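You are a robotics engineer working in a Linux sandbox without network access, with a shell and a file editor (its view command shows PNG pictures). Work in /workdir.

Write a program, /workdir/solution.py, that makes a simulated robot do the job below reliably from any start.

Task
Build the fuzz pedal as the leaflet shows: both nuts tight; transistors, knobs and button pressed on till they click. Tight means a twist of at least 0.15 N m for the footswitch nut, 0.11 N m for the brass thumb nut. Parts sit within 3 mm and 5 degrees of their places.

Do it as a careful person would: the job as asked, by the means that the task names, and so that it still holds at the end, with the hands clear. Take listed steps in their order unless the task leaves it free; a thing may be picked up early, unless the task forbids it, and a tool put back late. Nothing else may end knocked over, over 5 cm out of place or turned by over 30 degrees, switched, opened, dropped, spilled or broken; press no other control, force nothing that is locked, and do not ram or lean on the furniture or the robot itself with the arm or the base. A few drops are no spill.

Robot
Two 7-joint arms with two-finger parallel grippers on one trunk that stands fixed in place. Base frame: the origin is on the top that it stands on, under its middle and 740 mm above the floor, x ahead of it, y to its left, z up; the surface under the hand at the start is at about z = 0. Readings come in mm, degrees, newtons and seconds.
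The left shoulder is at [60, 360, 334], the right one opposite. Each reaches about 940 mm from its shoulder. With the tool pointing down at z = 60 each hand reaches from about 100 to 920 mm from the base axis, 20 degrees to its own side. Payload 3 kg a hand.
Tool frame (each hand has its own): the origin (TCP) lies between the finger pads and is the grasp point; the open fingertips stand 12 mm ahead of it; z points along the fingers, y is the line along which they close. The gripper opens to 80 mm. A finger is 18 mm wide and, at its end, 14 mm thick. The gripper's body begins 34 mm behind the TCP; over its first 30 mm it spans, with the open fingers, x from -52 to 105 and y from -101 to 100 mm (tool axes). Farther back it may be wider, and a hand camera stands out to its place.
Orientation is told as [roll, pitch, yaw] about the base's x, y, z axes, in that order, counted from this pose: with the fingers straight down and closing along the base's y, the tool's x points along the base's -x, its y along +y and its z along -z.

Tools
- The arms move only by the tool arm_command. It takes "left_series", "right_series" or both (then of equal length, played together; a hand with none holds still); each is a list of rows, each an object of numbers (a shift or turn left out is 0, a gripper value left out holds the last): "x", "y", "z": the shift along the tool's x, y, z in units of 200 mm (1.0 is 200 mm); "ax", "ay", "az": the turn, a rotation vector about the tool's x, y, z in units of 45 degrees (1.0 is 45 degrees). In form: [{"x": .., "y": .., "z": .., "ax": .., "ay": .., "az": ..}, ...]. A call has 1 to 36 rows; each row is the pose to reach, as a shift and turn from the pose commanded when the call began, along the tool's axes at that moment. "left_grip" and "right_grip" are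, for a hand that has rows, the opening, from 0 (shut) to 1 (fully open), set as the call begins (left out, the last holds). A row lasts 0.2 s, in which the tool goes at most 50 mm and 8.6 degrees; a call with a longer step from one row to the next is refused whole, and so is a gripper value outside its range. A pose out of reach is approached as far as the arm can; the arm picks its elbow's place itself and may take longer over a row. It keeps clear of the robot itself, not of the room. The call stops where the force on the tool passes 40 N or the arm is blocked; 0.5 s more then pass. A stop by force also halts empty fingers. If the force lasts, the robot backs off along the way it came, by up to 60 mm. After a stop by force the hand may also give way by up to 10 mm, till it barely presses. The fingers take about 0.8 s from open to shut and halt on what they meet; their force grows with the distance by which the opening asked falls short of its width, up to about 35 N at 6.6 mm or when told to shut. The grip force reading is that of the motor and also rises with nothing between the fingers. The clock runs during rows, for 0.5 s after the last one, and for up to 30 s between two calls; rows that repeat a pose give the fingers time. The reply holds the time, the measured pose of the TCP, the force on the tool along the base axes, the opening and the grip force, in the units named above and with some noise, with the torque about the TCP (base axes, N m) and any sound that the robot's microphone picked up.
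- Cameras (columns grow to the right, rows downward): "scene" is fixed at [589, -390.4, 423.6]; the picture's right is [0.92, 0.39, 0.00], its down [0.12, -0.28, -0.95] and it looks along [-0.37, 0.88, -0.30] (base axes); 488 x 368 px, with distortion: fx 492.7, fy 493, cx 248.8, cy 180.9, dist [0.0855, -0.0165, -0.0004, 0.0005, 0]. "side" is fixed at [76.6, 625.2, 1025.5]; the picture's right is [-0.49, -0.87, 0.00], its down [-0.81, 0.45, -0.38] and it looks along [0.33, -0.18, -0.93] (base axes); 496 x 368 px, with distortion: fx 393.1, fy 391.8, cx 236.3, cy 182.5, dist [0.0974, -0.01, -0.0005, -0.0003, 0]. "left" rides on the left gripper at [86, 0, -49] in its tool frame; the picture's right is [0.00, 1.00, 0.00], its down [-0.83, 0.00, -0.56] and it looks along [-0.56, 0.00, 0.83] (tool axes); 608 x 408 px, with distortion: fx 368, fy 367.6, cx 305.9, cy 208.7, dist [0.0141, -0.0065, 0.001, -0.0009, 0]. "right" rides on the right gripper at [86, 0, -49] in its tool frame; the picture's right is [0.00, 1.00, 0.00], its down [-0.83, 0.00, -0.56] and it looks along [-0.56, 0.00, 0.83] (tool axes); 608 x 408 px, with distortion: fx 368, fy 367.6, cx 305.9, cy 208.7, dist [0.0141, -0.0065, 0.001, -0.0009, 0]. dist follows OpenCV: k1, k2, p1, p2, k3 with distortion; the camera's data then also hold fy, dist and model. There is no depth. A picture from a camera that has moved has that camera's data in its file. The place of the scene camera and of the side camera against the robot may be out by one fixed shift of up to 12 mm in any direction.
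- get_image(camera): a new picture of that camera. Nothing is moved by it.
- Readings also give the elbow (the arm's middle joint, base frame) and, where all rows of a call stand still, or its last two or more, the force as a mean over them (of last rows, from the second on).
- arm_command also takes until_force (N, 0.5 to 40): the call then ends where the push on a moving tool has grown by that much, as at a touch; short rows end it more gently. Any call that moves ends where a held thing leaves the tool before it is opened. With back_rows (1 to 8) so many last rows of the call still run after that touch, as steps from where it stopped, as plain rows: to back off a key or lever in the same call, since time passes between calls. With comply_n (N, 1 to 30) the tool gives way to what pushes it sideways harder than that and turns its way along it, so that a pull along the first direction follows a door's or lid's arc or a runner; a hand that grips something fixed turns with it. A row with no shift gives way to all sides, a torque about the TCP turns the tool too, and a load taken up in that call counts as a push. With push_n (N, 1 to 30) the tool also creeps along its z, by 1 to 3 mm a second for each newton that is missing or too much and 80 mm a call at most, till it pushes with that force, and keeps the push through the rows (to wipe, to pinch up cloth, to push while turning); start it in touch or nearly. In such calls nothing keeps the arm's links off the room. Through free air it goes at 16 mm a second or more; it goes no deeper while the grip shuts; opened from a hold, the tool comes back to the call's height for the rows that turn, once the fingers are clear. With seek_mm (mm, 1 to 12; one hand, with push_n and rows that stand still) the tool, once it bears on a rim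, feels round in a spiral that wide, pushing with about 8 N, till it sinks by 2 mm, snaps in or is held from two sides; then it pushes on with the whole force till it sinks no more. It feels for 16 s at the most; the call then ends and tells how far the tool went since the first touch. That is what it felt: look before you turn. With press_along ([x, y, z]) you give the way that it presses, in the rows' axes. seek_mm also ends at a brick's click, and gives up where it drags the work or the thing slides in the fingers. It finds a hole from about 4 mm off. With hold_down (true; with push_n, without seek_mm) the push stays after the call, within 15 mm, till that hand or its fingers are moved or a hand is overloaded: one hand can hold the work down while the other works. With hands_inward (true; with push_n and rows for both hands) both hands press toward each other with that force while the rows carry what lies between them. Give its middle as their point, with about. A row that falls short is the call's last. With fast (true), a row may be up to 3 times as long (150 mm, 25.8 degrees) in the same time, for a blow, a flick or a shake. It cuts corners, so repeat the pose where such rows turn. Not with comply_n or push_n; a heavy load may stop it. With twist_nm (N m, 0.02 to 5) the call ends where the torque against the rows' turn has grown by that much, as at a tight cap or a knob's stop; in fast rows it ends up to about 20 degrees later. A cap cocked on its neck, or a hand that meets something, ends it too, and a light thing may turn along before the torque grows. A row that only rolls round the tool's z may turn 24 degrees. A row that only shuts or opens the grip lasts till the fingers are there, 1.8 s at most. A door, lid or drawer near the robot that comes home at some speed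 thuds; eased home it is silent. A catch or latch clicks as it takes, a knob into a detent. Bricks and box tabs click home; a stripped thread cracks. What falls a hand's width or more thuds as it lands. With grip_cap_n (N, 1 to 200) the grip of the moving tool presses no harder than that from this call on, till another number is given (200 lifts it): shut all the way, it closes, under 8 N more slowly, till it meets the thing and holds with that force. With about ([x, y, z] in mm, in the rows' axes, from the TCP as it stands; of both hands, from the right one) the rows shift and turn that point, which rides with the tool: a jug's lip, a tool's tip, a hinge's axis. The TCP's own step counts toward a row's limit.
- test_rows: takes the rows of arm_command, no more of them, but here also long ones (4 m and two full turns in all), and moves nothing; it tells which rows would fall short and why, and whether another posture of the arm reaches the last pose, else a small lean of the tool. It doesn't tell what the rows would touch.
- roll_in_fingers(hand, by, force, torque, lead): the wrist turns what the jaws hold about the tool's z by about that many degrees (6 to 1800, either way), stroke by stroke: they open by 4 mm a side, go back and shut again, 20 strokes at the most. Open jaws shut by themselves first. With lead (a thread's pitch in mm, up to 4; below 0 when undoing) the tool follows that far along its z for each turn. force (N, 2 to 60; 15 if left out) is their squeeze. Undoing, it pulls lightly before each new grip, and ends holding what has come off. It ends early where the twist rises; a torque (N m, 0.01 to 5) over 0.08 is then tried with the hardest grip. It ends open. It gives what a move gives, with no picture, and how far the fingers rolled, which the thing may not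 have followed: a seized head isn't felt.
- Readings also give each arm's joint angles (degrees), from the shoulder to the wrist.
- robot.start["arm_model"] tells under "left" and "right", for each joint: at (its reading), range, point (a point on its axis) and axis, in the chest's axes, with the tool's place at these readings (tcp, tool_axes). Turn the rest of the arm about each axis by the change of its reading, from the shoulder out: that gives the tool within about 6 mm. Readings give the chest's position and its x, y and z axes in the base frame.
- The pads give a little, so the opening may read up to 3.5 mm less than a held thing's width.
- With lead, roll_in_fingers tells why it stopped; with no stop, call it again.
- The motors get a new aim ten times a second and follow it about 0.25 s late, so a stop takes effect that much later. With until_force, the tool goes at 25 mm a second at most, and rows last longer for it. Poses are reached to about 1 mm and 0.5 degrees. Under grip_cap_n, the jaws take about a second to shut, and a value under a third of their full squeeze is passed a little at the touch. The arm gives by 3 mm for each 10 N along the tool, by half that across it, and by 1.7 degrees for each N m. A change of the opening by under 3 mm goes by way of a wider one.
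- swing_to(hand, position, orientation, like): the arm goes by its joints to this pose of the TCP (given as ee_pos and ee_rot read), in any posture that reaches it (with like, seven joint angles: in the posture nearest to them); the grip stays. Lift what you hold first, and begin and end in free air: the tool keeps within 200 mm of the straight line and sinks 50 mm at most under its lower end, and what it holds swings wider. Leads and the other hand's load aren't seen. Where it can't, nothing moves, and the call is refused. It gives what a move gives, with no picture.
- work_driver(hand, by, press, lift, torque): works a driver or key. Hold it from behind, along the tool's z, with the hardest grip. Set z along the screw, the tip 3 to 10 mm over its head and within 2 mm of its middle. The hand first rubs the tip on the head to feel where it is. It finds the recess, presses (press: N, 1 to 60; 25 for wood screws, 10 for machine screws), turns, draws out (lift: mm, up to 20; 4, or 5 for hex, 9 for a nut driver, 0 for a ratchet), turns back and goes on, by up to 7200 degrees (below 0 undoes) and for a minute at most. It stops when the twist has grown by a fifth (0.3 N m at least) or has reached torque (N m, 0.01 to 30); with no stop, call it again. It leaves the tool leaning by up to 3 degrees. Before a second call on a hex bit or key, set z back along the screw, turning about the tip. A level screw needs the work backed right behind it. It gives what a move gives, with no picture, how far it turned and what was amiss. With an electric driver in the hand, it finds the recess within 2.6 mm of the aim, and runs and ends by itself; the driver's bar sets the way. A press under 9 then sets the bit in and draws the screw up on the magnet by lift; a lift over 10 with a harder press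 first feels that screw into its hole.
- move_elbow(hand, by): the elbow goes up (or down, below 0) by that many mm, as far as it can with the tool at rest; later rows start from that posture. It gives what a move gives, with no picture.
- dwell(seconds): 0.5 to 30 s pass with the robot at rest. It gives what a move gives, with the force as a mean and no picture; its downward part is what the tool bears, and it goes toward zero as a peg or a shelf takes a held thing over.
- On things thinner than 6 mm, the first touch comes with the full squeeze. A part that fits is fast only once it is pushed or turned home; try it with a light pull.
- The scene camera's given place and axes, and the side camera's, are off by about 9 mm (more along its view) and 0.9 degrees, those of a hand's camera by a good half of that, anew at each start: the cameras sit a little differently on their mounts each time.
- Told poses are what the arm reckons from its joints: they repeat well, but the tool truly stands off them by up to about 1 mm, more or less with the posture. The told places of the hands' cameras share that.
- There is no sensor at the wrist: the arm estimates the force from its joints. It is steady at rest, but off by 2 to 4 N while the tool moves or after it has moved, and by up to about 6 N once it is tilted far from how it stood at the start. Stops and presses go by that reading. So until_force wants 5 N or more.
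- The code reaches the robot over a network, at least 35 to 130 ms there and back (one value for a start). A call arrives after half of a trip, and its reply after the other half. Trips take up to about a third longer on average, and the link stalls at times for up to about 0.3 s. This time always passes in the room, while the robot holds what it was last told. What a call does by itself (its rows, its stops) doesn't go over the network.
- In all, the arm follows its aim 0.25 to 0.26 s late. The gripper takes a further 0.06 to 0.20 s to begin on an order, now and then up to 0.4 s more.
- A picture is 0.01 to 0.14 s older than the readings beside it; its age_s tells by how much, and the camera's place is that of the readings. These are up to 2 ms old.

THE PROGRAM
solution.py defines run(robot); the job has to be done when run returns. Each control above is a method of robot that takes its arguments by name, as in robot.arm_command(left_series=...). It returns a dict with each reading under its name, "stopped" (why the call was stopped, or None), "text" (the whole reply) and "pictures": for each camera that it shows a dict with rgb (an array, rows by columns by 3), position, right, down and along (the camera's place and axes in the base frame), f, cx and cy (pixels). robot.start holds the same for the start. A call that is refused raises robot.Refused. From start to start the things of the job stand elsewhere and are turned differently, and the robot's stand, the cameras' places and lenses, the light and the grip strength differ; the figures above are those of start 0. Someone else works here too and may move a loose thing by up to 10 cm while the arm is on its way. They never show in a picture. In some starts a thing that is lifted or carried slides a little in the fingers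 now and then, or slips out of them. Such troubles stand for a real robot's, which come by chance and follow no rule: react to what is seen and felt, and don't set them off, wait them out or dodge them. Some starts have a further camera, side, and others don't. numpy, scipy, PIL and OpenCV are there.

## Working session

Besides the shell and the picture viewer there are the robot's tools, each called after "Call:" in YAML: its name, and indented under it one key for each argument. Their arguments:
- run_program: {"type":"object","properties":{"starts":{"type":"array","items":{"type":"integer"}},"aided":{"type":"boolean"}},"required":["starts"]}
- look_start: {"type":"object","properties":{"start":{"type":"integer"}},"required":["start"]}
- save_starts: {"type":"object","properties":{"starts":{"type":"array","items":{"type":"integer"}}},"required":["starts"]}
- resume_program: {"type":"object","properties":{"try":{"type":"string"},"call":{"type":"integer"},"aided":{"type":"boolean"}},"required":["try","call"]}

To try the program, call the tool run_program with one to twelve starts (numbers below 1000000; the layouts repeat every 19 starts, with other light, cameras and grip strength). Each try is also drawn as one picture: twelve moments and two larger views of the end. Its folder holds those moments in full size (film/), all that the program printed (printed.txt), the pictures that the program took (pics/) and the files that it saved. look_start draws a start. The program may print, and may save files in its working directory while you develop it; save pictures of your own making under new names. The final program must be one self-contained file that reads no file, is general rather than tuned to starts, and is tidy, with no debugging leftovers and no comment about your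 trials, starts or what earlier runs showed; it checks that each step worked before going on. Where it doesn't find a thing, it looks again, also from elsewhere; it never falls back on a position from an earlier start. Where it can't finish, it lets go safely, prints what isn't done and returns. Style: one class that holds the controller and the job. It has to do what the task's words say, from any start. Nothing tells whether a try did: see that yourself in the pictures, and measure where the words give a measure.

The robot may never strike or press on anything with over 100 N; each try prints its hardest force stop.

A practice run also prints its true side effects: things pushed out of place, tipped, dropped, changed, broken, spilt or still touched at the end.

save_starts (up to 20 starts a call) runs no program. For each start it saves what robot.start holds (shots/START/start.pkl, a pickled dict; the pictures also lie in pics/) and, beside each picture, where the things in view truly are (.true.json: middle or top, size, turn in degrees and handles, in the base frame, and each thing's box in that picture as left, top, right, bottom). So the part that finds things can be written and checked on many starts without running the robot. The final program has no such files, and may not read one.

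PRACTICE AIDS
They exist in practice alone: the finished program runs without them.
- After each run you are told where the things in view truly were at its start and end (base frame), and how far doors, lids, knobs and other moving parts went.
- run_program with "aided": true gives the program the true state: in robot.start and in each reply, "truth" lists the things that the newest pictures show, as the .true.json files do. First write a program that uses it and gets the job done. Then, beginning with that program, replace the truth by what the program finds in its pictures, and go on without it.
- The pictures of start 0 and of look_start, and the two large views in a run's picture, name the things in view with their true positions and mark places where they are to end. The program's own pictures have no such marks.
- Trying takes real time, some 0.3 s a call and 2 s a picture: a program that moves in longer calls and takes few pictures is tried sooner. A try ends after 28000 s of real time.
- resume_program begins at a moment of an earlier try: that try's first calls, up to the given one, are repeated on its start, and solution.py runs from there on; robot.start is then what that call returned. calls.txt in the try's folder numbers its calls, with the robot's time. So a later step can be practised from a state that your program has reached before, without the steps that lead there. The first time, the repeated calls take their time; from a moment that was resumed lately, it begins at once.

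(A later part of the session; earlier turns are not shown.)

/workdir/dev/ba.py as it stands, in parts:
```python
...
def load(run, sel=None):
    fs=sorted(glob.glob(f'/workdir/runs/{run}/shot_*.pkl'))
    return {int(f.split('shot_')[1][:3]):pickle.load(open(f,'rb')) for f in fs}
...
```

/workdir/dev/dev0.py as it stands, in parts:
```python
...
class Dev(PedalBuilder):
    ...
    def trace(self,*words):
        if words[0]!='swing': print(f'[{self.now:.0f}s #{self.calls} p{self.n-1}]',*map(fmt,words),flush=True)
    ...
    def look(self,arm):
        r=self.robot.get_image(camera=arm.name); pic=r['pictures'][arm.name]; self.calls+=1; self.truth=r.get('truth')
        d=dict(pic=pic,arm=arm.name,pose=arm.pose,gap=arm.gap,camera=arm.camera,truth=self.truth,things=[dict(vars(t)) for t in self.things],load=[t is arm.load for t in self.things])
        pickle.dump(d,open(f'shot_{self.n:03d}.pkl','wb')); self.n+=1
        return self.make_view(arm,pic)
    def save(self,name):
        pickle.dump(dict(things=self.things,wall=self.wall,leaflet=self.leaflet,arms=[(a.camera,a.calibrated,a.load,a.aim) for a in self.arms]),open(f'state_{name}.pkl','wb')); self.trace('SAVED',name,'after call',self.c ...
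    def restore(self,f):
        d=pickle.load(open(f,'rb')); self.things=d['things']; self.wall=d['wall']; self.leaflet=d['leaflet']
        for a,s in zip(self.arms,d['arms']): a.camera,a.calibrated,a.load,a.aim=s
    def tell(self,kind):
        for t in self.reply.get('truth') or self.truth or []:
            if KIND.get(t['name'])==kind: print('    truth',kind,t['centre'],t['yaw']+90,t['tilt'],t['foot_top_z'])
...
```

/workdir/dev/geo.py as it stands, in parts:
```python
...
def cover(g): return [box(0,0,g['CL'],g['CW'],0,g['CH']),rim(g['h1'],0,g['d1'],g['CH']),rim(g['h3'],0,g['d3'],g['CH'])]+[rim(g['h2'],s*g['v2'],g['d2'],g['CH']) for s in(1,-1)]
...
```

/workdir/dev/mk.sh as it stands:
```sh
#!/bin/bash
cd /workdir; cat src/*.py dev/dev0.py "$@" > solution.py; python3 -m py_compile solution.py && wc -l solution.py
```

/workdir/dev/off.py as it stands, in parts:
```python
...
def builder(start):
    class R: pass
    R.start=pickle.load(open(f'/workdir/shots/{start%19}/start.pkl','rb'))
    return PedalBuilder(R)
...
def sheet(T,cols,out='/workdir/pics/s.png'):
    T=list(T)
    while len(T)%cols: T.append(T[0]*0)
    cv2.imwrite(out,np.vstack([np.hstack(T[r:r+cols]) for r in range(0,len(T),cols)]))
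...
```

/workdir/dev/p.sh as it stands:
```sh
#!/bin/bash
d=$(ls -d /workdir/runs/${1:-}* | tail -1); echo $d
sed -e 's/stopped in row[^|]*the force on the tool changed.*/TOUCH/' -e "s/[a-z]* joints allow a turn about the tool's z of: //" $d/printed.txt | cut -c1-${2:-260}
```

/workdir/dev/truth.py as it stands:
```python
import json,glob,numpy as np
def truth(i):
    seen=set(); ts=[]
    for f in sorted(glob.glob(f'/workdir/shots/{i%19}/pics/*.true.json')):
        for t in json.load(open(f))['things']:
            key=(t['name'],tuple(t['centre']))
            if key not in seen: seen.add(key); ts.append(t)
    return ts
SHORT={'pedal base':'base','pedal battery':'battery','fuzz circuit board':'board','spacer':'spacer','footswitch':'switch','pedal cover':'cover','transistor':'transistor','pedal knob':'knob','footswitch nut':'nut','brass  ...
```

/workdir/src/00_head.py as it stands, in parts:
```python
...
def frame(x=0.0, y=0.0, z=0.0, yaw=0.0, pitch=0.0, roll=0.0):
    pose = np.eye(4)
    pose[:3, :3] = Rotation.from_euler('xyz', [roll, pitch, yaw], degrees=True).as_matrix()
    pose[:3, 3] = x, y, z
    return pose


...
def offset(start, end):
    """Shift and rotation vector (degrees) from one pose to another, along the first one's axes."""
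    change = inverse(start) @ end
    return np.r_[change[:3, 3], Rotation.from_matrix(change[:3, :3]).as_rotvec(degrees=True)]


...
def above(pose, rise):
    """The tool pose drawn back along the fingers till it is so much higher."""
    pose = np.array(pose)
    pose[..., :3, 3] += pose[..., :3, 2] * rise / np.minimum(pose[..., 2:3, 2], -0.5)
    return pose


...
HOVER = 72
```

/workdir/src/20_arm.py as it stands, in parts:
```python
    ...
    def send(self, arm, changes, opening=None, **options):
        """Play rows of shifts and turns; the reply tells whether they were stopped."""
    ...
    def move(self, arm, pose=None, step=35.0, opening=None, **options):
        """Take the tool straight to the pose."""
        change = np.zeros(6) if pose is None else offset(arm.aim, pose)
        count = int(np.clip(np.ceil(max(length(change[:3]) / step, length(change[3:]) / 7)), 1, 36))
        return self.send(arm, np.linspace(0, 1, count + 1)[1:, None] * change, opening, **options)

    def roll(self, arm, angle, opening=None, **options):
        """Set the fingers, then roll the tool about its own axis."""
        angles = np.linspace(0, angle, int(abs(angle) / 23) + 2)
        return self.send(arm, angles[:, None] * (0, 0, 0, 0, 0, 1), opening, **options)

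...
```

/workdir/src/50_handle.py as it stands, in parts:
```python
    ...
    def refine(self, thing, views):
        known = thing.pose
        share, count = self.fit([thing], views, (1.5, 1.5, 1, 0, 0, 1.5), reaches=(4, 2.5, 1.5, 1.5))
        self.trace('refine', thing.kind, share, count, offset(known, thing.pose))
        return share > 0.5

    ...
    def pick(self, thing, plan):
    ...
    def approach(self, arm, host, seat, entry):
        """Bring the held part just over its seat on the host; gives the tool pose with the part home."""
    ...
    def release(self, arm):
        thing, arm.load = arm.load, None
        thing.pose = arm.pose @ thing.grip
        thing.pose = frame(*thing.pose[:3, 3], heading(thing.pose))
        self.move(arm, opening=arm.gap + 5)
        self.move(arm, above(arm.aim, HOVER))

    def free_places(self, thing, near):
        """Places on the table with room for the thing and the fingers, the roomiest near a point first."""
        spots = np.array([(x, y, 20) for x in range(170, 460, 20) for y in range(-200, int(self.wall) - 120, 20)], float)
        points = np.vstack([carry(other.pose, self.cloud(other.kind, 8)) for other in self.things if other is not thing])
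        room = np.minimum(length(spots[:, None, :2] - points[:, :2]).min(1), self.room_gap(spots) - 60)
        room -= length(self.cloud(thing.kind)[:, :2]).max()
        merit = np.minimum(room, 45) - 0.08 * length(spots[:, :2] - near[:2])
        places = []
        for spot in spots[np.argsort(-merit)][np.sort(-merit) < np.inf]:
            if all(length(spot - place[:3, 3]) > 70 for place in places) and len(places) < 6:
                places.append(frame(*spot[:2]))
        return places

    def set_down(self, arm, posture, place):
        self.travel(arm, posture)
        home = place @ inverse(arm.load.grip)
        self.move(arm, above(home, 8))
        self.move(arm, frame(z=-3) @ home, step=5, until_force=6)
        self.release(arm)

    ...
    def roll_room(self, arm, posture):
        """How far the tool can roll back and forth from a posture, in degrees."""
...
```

View /workdir/pics/s.png

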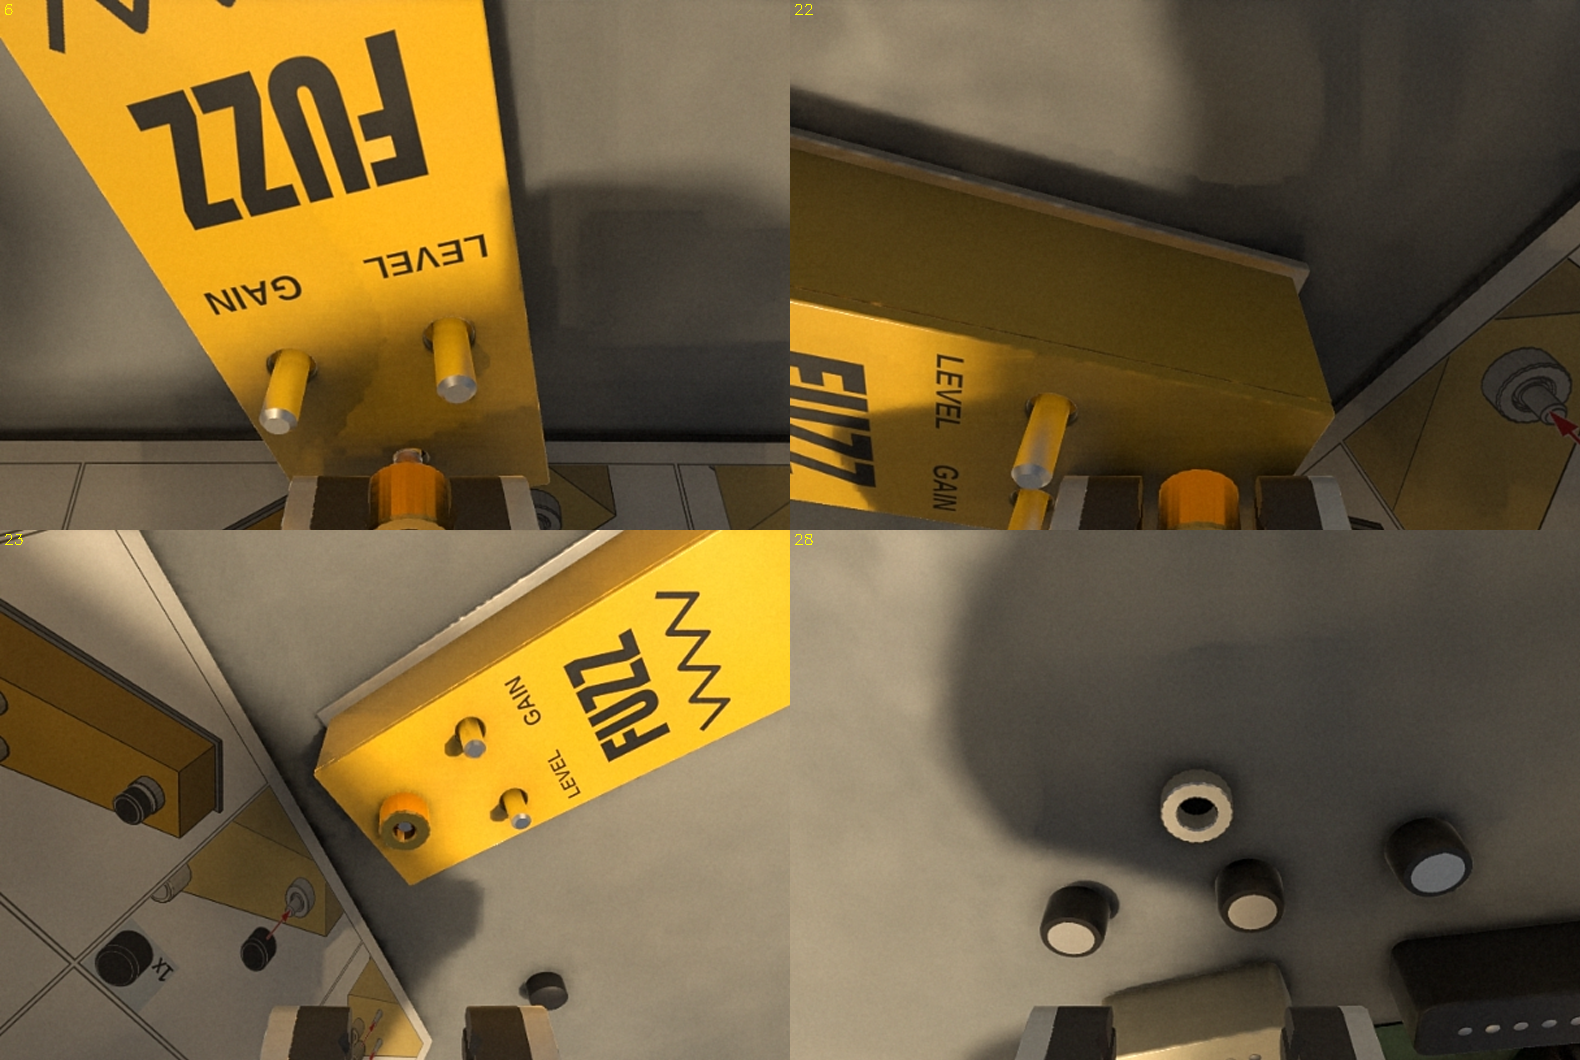

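```bash
cd /workdir; sed -i 's/for y in range(-200, int(self.wall) - 120, 20)\]/for y in range(int(self.wall) - 610, int(self.wall) - 120, 20)]/' src/50_handle.py; cat > dev/e11.py <<'E'
def run(robot):
    robot.start=dict(robot.start); s0=pickle.load(open('/workdir/shots/7/start.pkl','rb'))
    robot.start['pictures']=s0['pictures']
    b=Dev(robot); L,R=b.arms; t0=time.time(); arm=R
    b.restore('/workdir/runs/025_start7/state_thumdone.pkl'); L.calibrated=False
    get=lambda k:[t for t in b.things if t.kind==k]
    base,=get('base'); board,=get('board'); sw,=get('footswitch'); cover,=get('cover')
    def stats(width):
        for opening in (0,width+8):
            for lim in (0.1,0.15,0.2,0.25,0.3,0.4):
                out=[]
                for k in range(3):
                    a=arm.aim; r=b.send(arm,np.linspace(0,48,7)[:,None]*(0,0,0,0,0,1),opening,twist_nm=lim); out.append((bool(r['stopped']),round(offset(a,arm.pose)[5]),arm.twist))
                    b.send(arm,[np.zeros(6)]+list(np.linspace(0,1,8)[1:,None]*offset(arm.aim,a)),width+8)
                print('STAT',opening,lim,out)
    b.move(arm,above(arm.aim,-HOVER)); b.look(arm); b.tell('thumb nut'); stats(16); b.look(arm); b.tell('thumb nut'); b.move(arm,above(arm.aim,HOVER))
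    for kind,seat,entry,width in (('footswitch nut',frame(-62,0,43),20,24),):
        thing,=get(kind)
        plan=b.plan(thing,b.free_places(thing,np.array([300,0])),True)
        b.pick(thing,plan); b.set_down(arm,plan.put.posture,plan.put.place); plan=b.plan(thing,[cover.pose@seat])
        b.pick(thing,plan)
        home=b.approach(arm,cover,seat,entry); b.save(kind[:4])
        def st(w): b.trace(w,offset(home,arm.pose)[[0,1,2,5]],arm.force,arm.twist,arm.gap,b.reply['right_grip_force'])
        over=arm.aim; rise=arm.pose[2,3]-home[2,3]
        b.move(arm,frame(z=-rise+4)@over,step=5); st('down'); b.look(arm); b.tell(thing.kind)
        back,forth=b.roll_room(arm,arm.q); print(back,forth)
        b.roll(arm,back); st('back'); b.look(arm); b.tell(thing.kind)
        start=arm.aim; turned=0; n=0
        while turned<2900 and n<2:
            r=b.roll(arm,forth-back,0,twist_nm=0.17); done=(offset(start,arm.pose)[5]+20)%360-20; turned+=done
            b.trace('stroke',turned,arm.pose[2,3]-home[2,3],arm.twist,arm.gap); n+=bool(r['stopped']) and done<60
            b.look(arm); b.tell(kind)
            b.roll(arm,-done,width+6)
            b.move(arm,frame(z=-min(4,max(0,turned/360-1.5)))@start)
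        stats(24); b.look(arm); b.tell(kind)
        thing.pose=cover.pose@seat; arm.load=None; b.move(arm,above(arm.aim,HOVER)); b.refine(thing,[b.look(arm)]); b.tell('base'); b.tell('transistor'); b.tell('footswitch'); b.save(kind[:4]+'done')
    for thing,seat,entry in ((get('knob')[0],frame(38,14.5,44),12),(get('knob')[1],frame(38,-14.5,44),12),(get('button')[0],frame(-62,0,54),8)):
        plan=b.plan(thing,[cover.pose@seat])
        if not b.pick(thing,plan): continue
        home=b.approach(arm,cover,seat,entry); b.save(thing.kind+str(b.calls))
        for force in (7,12,18,25):
            r=b.move(arm,frame(z=home[2,3]-arm.pose[2,3]-force*0.3-2)@arm.aim,step=5,until_force=force); b.trace('down',force,offset(home,arm.pose),arm.force); b.look(arm); b.tell(thing.kind); b.tell('footswitch')
            if 'snap' in r['text']: break
        b.release(arm); b.refine(thing,[b.look(arm)]); print(offset(cover.pose@seat,thing.pose)); b.tell(thing.kind)
E
dev/mk.sh dev/e11.py
```

```text
1019 solution.py
```

Call:
resume_program:
  try: "025_start7"
  call: 353
  aided: true

```text
start 7: the program crashed; ended at 852 s after 257 calls; force stops 0; side effects: none; picture: runs/026_start7/film.png
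truly, at the start (base frame, mm): pedal base middle [396.0, 163.0, 29.0], turned -75.0 degrees; pedal battery middle [237.0, 137.0, 9.0], turned -152.0 degrees; fuzz circuit board middle [250.0, 36.0, 18.0], turned -88.0 degrees; spacer middle [337.0, -62.0, 9.0], turned -91.0 degrees; spacer middle [150.0, -6.0, 9.0], turned 130.0 degrees; footswitch middle [455.0, 50.0, 25.0], turned 74.0 degrees; pedal cover middle [347.0, 288.0, 22.0], turned 84.0 degrees; transistor middle [229.0, 264.0, 8.0], turned -97.0 degrees; pedal knob middle [258.0, 198.0, 8.0], turned 38.0 degrees; transistor middle [330.0, 28.0, 8.0], turned -139.0 degrees; pedal knob middle [175.0, 314.0, 8.0], turned -80.0 degrees; footswitch nut middle [89.0, 228.0, 5.0], turned 80.0 degrees; brass thumb nut middle [372.0, 363.0, 6.0], turned -13.0 degrees; footswitch button middle [436.0, 357.0, 6.0], turned 138.0 degrees; pedal leaflet middle [613.0, 176.0, 133.0], turned -89.0 degrees; switch tip middle [436.0, -135.0, 9.0], turned -90.0 degrees
truly, at the end (base frame, mm): pedal base middle [397.0, 164.0, 29.0], turned -77.0 degrees; fuzz circuit board middle [424.0, 171.0, 44.0], turned -77.0 degrees; footswitch middle [337.0, 150.0, 43.0], turned 101.0 degrees; pedal cover middle [397.0, 165.0, 28.0], turned -77.0 degrees; pedal knob middle [431.0, 187.0, 59.0], turned -2.0 degrees; pedal knob middle [175.0, 314.0, 8.0], turned -80.0 degrees; footswitch nut middle [337.0, 150.0, 53.0], turned 110.0 degrees; brass thumb nut middle [465.0, 180.0, 54.0], turned -36.0 degrees; footswitch button middle [436.0, 357.0, 6.0], turned 138.0 degrees; pedal leaflet middle [613.0, 176.0, 133.0], turned -89.0 degrees; control knob middle [366.0, -135.0, 8.0], turned -90.0 degrees; control knob middle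 [301.0, -135.0, 8.0], turned -90.0 degrees; control knob middle [236.0, -135.0, 8.0], turned -90.0 degrees; black pickup middle [396.0, -205.0, 16.0], turned -94.0 degrees; cream pickup middle [266.0, -205.0, 16.0], turned -85.0 degrees
(False, 48, 0.03)]
    truth footswitch nut [337.0, 150.0, 53.0] 200.0 0 [49.0, 58.0]
[830s #231 p25] refine footswitch nut 0.76 93 [ 0.02 -0.24 -0.19  0.   -0.   -0.  ]
    truth base [397.0, 164.0, 29.0] 13.0 0 [0.0, 57.0]
    truth footswitch [337.0, 150.0, 43.0] 191.0 0 [18.0, 69.0]
[830s #231 p25] SAVED footdone after call 231
[835s #234 p26] locate knob 0.79 122 [-0.61  0.04  0.01  0.   -0.   -0.04]
[836s #236 p27] refine knob 0.74 245 [ 0.26  0.06 -0.61  0.   -0.   -0.01]
[838s #238 p27] gripped [-0.12 -0.27  0.3  -0.1  -0.    0.06] 16.40 [-0.5 -2.2  1. ]
[838s #239 p28] in hand knob 0.74 15 [-0.   -0.14 -0.    0.   -0.    0.  ] 16.40
[840s #241 p29] in hand knob 0.87 15 [-0.02 -0.07 -0.05  0.01 -0.02  0.  ] 16.40
[842s #244 p30] locate cover 0.92 319 [-0.05 -0.55 -0.09  0.   -0.   -0.87]
[844s #247 p31] in hand knob 0.76 17 [-0.    0.11 -0.01  0.   -0.01  0.  ] 16.40
[844s #247 p31] refine cover 0.87 577 [ 0.21 -0.17  0.07  0.    0.   -0.03]
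[847s #250 p31] over [  0.2    0.07 -14.76   0.1   -0.6   -0.06]
[847s #250 p31] SAVED knob250 after call 250
[848s #251 p31]   > arm_command {'until_force': 7} TOUCH | 
[848s #251 p31] down 7 [ -0.07   0.   -10.36   0.1   -0.5   -0.06] [-0.9 -2.7  0.8]
    truth knob [432.0, 187.0, 68.0] 88.0 1 [60.0, 76.0]
    truth knob [175.0, 314.0, 8.0] 10.0 0 [0.0, 15.0]
    truth footswitch [337.0, 150.0, 43.0] 191.0 0 [18.0, 69.0]
[850s #253 p32]   > arm_command {'until_force': 12} TOUCH | heard: snap
[850s #253 p32] down 12 [-0.33  0.14 -1.16  0.1  -0.5  -0.06] [-1.1 -3.4  2.7]
    truth knob [431.0, 187.0, 59.0] 88.0 0 [51.0, 66.0]
    truth knob [175.0, 314.0, 8.0] 10.0 0 [0.0, 15.0]
    truth footswitch [337.0, 150.0, 43.0] 191.0 0 [18.0, 69.0]
[852s #257 p34] refine knob 0.76 123 [-0.67  0.11 -0.31 -0.   -0.   -0.  ]
[ -0.    -0.31   0.84   0.     0.   135.06]
    truth knob [431.0, 187.0, 59.0] 88.0 0 [51.0, 66.0]
    truth knob [175.0, 314.0, 8.0] 10.0 0 [0.0, 15.0]
Traceback (most recent call last):
  File "solution.py", line 1014, in run
    if not b.pick(thing,plan): continue
           ~~~~~~^^^^^^^^^^^^
  File "solution.py", line 842, in pick
    arm, grip, width = plan.arm, plan.grip.pose, plan.grip.width
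                       ^^^^^^^^
AttributeError: 'NoneType' object has no attribute 'arm'
```

```bash
cd /workdir; dev/p.sh 026 160 | grep -v "in hand\|locate\|TOUCH\|torque grew\|refine\|gripped" | head -90
```

```text
/workdir/runs/026_start7
    truth thumb nut [464.0, 181.0, 54.0] 57.0 0 [49.0, 60.0]
STAT 0 0.1 [(True, 1, 0.09), (True, 2, 0.18), (True, 1, 0.09)]
STAT 0 0.15 [(True, 2, 0.25), (True, 3, 0.07), (True, 32, 0.23)]
STAT 0 0.2 [(True, 30, 0.24), (False, 48, -0.08), (True, 31, 0.3)]
STAT 0 0.25 [(False, 48, -0.02), (False, 48, 0.06), (True, 6, 0.2)]
STAT 0 0.3 [(False, 48, -0.07), (False, 48, 0.03), (True, 33, 0.1)]
STAT 0 0.4 [(False, 48, 0.03), (False, 48, 0.05), (False, 48, 0.07)]
STAT 24 0.1 [(False, 48, 0.03), (False, 48, -0.04), (False, 49, 0.07)]
STAT 24 0.15 [(False, 48, 0.02), (False, 48, 0.01), (False, 49, 0.1)]
STAT 24 0.2 [(False, 48, 0.09), (False, 49, 0.05), (False, 48, 0.04)]
STAT 24 0.25 [(False, 48, 0.08), (False, 48, 0.04), (False, 48, 0.05)]
STAT 24 0.3 [(False, 48, 0.09), (False, 48, 0.04), (False, 48, 0.01)]
STAT 24 0.4 [(False, 48, 0.08), (False, 48, 0.03), (False, 49, 0.1)]
    truth thumb nut [464.0, 182.0, 54.0] 55.0 0 [49.0, 60.0]
[592s #112 p11] over [ -0.13   0.04 -22.85   0.    -0.1   -0.15]
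[592s #112 p11] SAVED foot after call 112
[593s #113 p11] down [-0.43 -0.06 -5.05 -0.05] [-0.8 -3.   3.6] 0.20 22.60 25.80
    truth footswitch nut [337.0, 150.0, 59.0] 224.0 1 [55.0, 64.0]
-30 290
[595s #115 p12] back [ -0.45  -0.29  -4.55 -30.15] [-1.3 -2.9  0.6] 0.09 22.90 26.00
    truth footswitch nut [336.0, 150.0, 59.0] 231.0 1 [55.0, 64.0]
[598s #117 p13] stroke 319.55 3.85 0.01 22.90
    truth footswitch nut [336.0, 150.0, 59.0] -90.0 0 [54.0, 63.0]
[608s #121 p14] stroke 639.81 3.65 -0.06 23.10
    truth footswitch nut [336.0, 150.0, 58.0] -50.0 0 [53.0, 62.0]
[618s #125 p15] stroke 948.56 3.45 0.15 22.60
    truth footswitch nut [337.0, 150.0, 57.0] 4.0 0 [52.0, 61.0]
[626s #129 p16] stroke 1268.32 3.35 0.11 23.10
    truth footswitch nut [336.0, 150.0, 56.0] 45.0 0 [51.0, 60.0]
[634s #133 p17] stroke 1411.87 2.25 0.08 22.60
    truth footswitch nut [336.0, 150.0, 55.0] 261.0 0 [51.0, 60.0]
[640s #137 p18] stroke 1518.02 1.15 0.13 22.90
    truth footswitch nut [336.0, 150.0, 55.0] 153.0 0 [50.0, 60.0]
[649s #141 p19] stroke 1838.08 1.05 0.08 23.10
    truth footswitch nut [337.0, 149.0, 54.0] 193.0 0 [50.0, 59.0]
[658s #145 p20] stroke 2157.83 0.55 0.00 22.60
    truth footswitch nut [337.0, 149.0, 54.0] 235.0 0 [49.0, 58.0]
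[664s #149 p21] stroke 2205.39 -0.25 0.00 22.90
    truth footswitch nut [336.0, 150.0, 53.0] 206.0 0 [49.0, 58.0]
[668s #153 p22] stroke 2230.64 -0.35 0.13 22.90
    truth footswitch nut [336.0, 150.0, 53.0] 203.0 0 [49.0, 58.0]
STAT 0 0.1 [(True, 0, 0.0), (True, 0, -0.01), (True, 0, 0.02)]
STAT 0 0.15 [(True, 0, 0.1), (True, 1, 0.11), (True, 26, 0.06)]
STAT 0 0.2 [(True, 24, 0.13), (True, 22, -0.08), (True, 1, 0.07)]
STAT 0 0.25 [(False, 48, 0.07), (True, 24, 0.04), (True, 33, 0.03)]
STAT 0 0.3 [(False, 48, -0.06), (False, 48, 0.07), (True, 26, 0.22)]
STAT 0 0.4 [(False, 48, 0.05), (False, 48, 0.02), (False, 48, 0.11)]
STAT 32 0.1 [(False, 48, -0.02), (False, 48, 0.1), (False, 48, -0.03)]
STAT 32 0.15 [(False, 48, 0.1), (False, 48, -0.01), (False, 48, 0.07)]
STAT 32 0.2 [(False, 48, 0.12), (False, 48, 0.01), (False, 48, -0.01)]
STAT 32 0.25 [(False, 48, 0.04), (False, 48, 0.05), (False, 48, 0.0)]
STAT 32 0.3 [(False, 48, 0.06), (False, 48, 0.04), (False, 48, 0.13)]
STAT 32 0.4 [(False, 48, -0.05), (False, 48, 0.02), (False, 48, 0.03)]
    truth footswitch nut [337.0, 150.0, 53.0] 200.0 0 [49.0, 58.0]
    truth base [397.0, 164.0, 29.0] 13.0 0 [0.0, 57.0]
    truth footswitch [337.0, 150.0, 43.0] 191.0 0 [18.0, 69.0]
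[830s #231 p25] SAVED footdone after call 231
[847s #250 p31] over [  0.2    0.07 -14.76   0.1   -0.6   -0.06]
[847s #250 p31] SAVED knob250 after call 250
[848s #251 p31] down 7 [ -0.07   0.   -10.36   0.1   -0.5   -0.06] [-0.9 -2.7  0.8]
    truth knob [432.0, 187.0, 68.0] 88.0 1 [60.0, 76.0]
    truth knob [175.0, 314.0, 8.0] 10.0 0 [0.0, 15.0]
    truth footswitch [337.0, 150.0, 43.0] 191.0 0 [18.0, 69.0]
[850s #253 p32] down 12 [-0.33  0.14 -1.16  0.1  -0.5  -0.06] [-1.1 -3.4  2.7]
    truth knob [431.0, 187.0, 59.0] 88.0 0 [51.0, 66.0]
    truth knob [175.0, 314.0, 8.0] 10.0 0 [0.0, 15.0]
    truth footswitch [337.0, 150.0, 43.0] 191.0 0 [18.0, 69.0]
[ -0.    -0.31   0.84   0.     0.   135.06]
    truth knob [431.0, 187.0, 59.0] 88.0 0 [51.0, 66.0]
    truth knob [175.0, 314.0, 8.0] 10.0 0 [0.0, 15.0]
Traceback (most recent call last):
  File "solution.py", line 1014, in run
    if not b.pick(thing,plan): continue
           ~~~~~~^^^^^^^^^^^^
  File "solution.py", line 842, in pick
    arm, grip, width = plan.arm, plan.grip.pose, plan.grip.width
                       ^^^^^^^^
AttributeError: 'NoneType' object has no attribute 'arm'
```

```bash
cd /workdir; cat > dev/t7.py <<'E'
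exec(open('/workdir/dev/off.py').read())
T=[]
for s in range(19):
    b=builder(s); st=b.robot.start; p=st['pictures']
    print(s,list(p),st['left_ee_pos'],st['right_ee_pos'],st['left_ee_rot'][2],st['right_ee_rot'][2],np.round(p['scene']['position']),p['left']['rgb'].shape,p['right']['rgb'].shape,round(p['right']['f']),b.arms[1].camera[:3,3])
    if s in (1,2,5,9,10,14,17,18): T+=[cv2.resize(p[c]['rgb'][...,::-1],(330,240),interpolation=cv2.INTER_AREA) for c in('scene','left','right')]
sheet(T,6)
E
python3 dev/t7.py
```

```text
0 ['scene', 'right', 'left', 'side'] [66.7, 667.8, 347.8] [484.6, 17.3, 309.6] -0.2 0.0 [ 589. -390.  424.] (408, 608, 3) (408, 608, 3) 368 [ 86.69  -0.69 -50.45]
1 ['scene', 'right', 'left', 'side'] [348.5, 437.7, 348.1] [530.6, 3.2, 317.2] -0.3 -0.1 [ 438. -452.  668.] (408, 608, 3) (408, 608, 3) 368 [ 85.5   -0.14 -51.  ]
2 ['scene', 'right', 'left', 'side'] [445.8, 502.2, 333.8] [485.4, 10.8, 319.2] 0.0 0.0 [278. 110. 962.] (408, 608, 3) (408, 608, 3) 368 [ 86.7    0.21 -50.9 ]
3 ['scene', 'right', 'left', 'side'] [267.0, 404.9, 348.0] [573.8, 87.1, 311.0] 0.0 0.1 [100.  28. 930.] (408, 608, 3) (408, 608, 3) 368 [ 85.3   -0.05 -50.9 ]
4 ['scene', 'right', 'left', 'side'] [290.4, 388.9, 348.3] [565.0, 73.1, 327.1] 0.0 0.0 [131. 125. 970.] (408, 608, 3) (408, 608, 3) 368 [ 85.7  -0.3 -51.3]
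5 ['scene', 'right', 'left', 'side'] [451.3, 394.7, 303.4] [648.5, 16.5, 298.2] 0.0 0.1 [ 510. -531.  636.] (408, 608, 3) (408, 608, 3) 368 [ 85.69   1.14 -51.55]
6 ['scene', 'right', 'left', 'side'] [470.2, 338.5, 303.7] [555.8, -64.8, 302.7] 0.0 0.0 [129.  58. 950.] (408, 608, 3) (408, 608, 3) 368 [ 86.6   0.6 -51.3]
7 ['scene', 'right', 'left', 'side'] [408.9, 442.6, 298.3] [541.9, -37.7, 330.7] 0.0 -0.1 [ 50. 108. 917.] (408, 608, 3) (408, 608, 3) 368 [ 86.2    0.65 -50.8 ]
8 ['scene', 'right', 'left', 'side'] [380.0, 411.4, 289.8] [613.5, 2.5, 261.3] 0.0 0.0 [ 88.   5. 896.] (408, 608, 3) (408, 608, 3) 368 [ 85.8   0.6 -50.7]
9 ['scene', 'right', 'left', 'side'] [383.0, 405.9, 276.7] [483.8, 37.6, 289.6] -0.1 0.0 [121. -64. 916.] (408, 608, 3) (408, 608, 3) 368 [ 85.4   0.3 -51.3]
10 ['scene', 'right', 'left', 'side'] [350.1, 436.7, 252.9] [485.0, 10.3, 333.4] -0.1 0.0 [-143. -306.  708.] (408, 608, 3) (408, 608, 3) 368 [ 85.5  -0.7 -50.8]
11 ['scene', 'right', 'left', 'side'] [309.3, 416.0, 343.9] [514.8, 83.3, 276.7] 0.0 0.0 [ 476. -464.  593.] (408, 608, 3) (408, 608, 3) 368 [ 86.8  -0.5 -51. ]
12 ['scene', 'right', 'left', 'side'] [263.3, 407.6, 336.2] [618.1, 81.1, 281.5] 0.0 0.0 [299.  35. 960.] (408, 608, 3) (408, 608, 3) 368 [ 85.8  -0.7 -51.4]
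13 ['scene', 'right', 'left', 'side'] [325.8, 414.6, 347.2] [572.6, 29.6, 264.0] 0.0 0.0 [-144. -263.  654.] (408, 608, 3) (408, 608, 3) 368 [ 85.7  -0.7 -50.4]
14 ['scene', 'right', 'left', 'side'] [286.7, 391.3, 336.0] [485.5, 17.4, 339.0] 0.2 -0.1 [ -4.  24. 959.] (408, 608, 3) (408, 608, 3) 368 [ 85.9    0.84 -51.2 ]
15 ['scene', 'right', 'left', 'side'] [469.2, 360.0, 341.2] [588.2, 1.5, 279.6] 0.0 0.0 [288.  10. 994.] (408, 608, 3) (408, 608, 3) 368 [ 86.5  -0.1 -50.6]
16 ['scene', 'right', 'left', 'side'] [328.1, 428.7, 348.1] [599.3, 2.3, 320.4] 0.0 0.0 [ 386. -450.  726.] (408, 608, 3) (408, 608, 3) 368 [ 85.2  -0.6 -51.2]
17 ['scene', 'right', 'left', 'side'] [476.6, 500.5, 347.6] [476.2, 94.3, 249.3] 0.0 0.0 [186. 105. 950.] (408, 608, 3) (408, 608, 3) 368 [ 86.5   0.7 -50.8]
18 ['scene', 'right', 'left', 'side'] [419.3, 559.0, 348.0] [694.5, -360.2, 240.7] 0.0 0.0 [ 550.  -14. 1250.] (408, 608, 3) (408, 608, 3) 368 [ 86.2  -0.4 -50.6]
```

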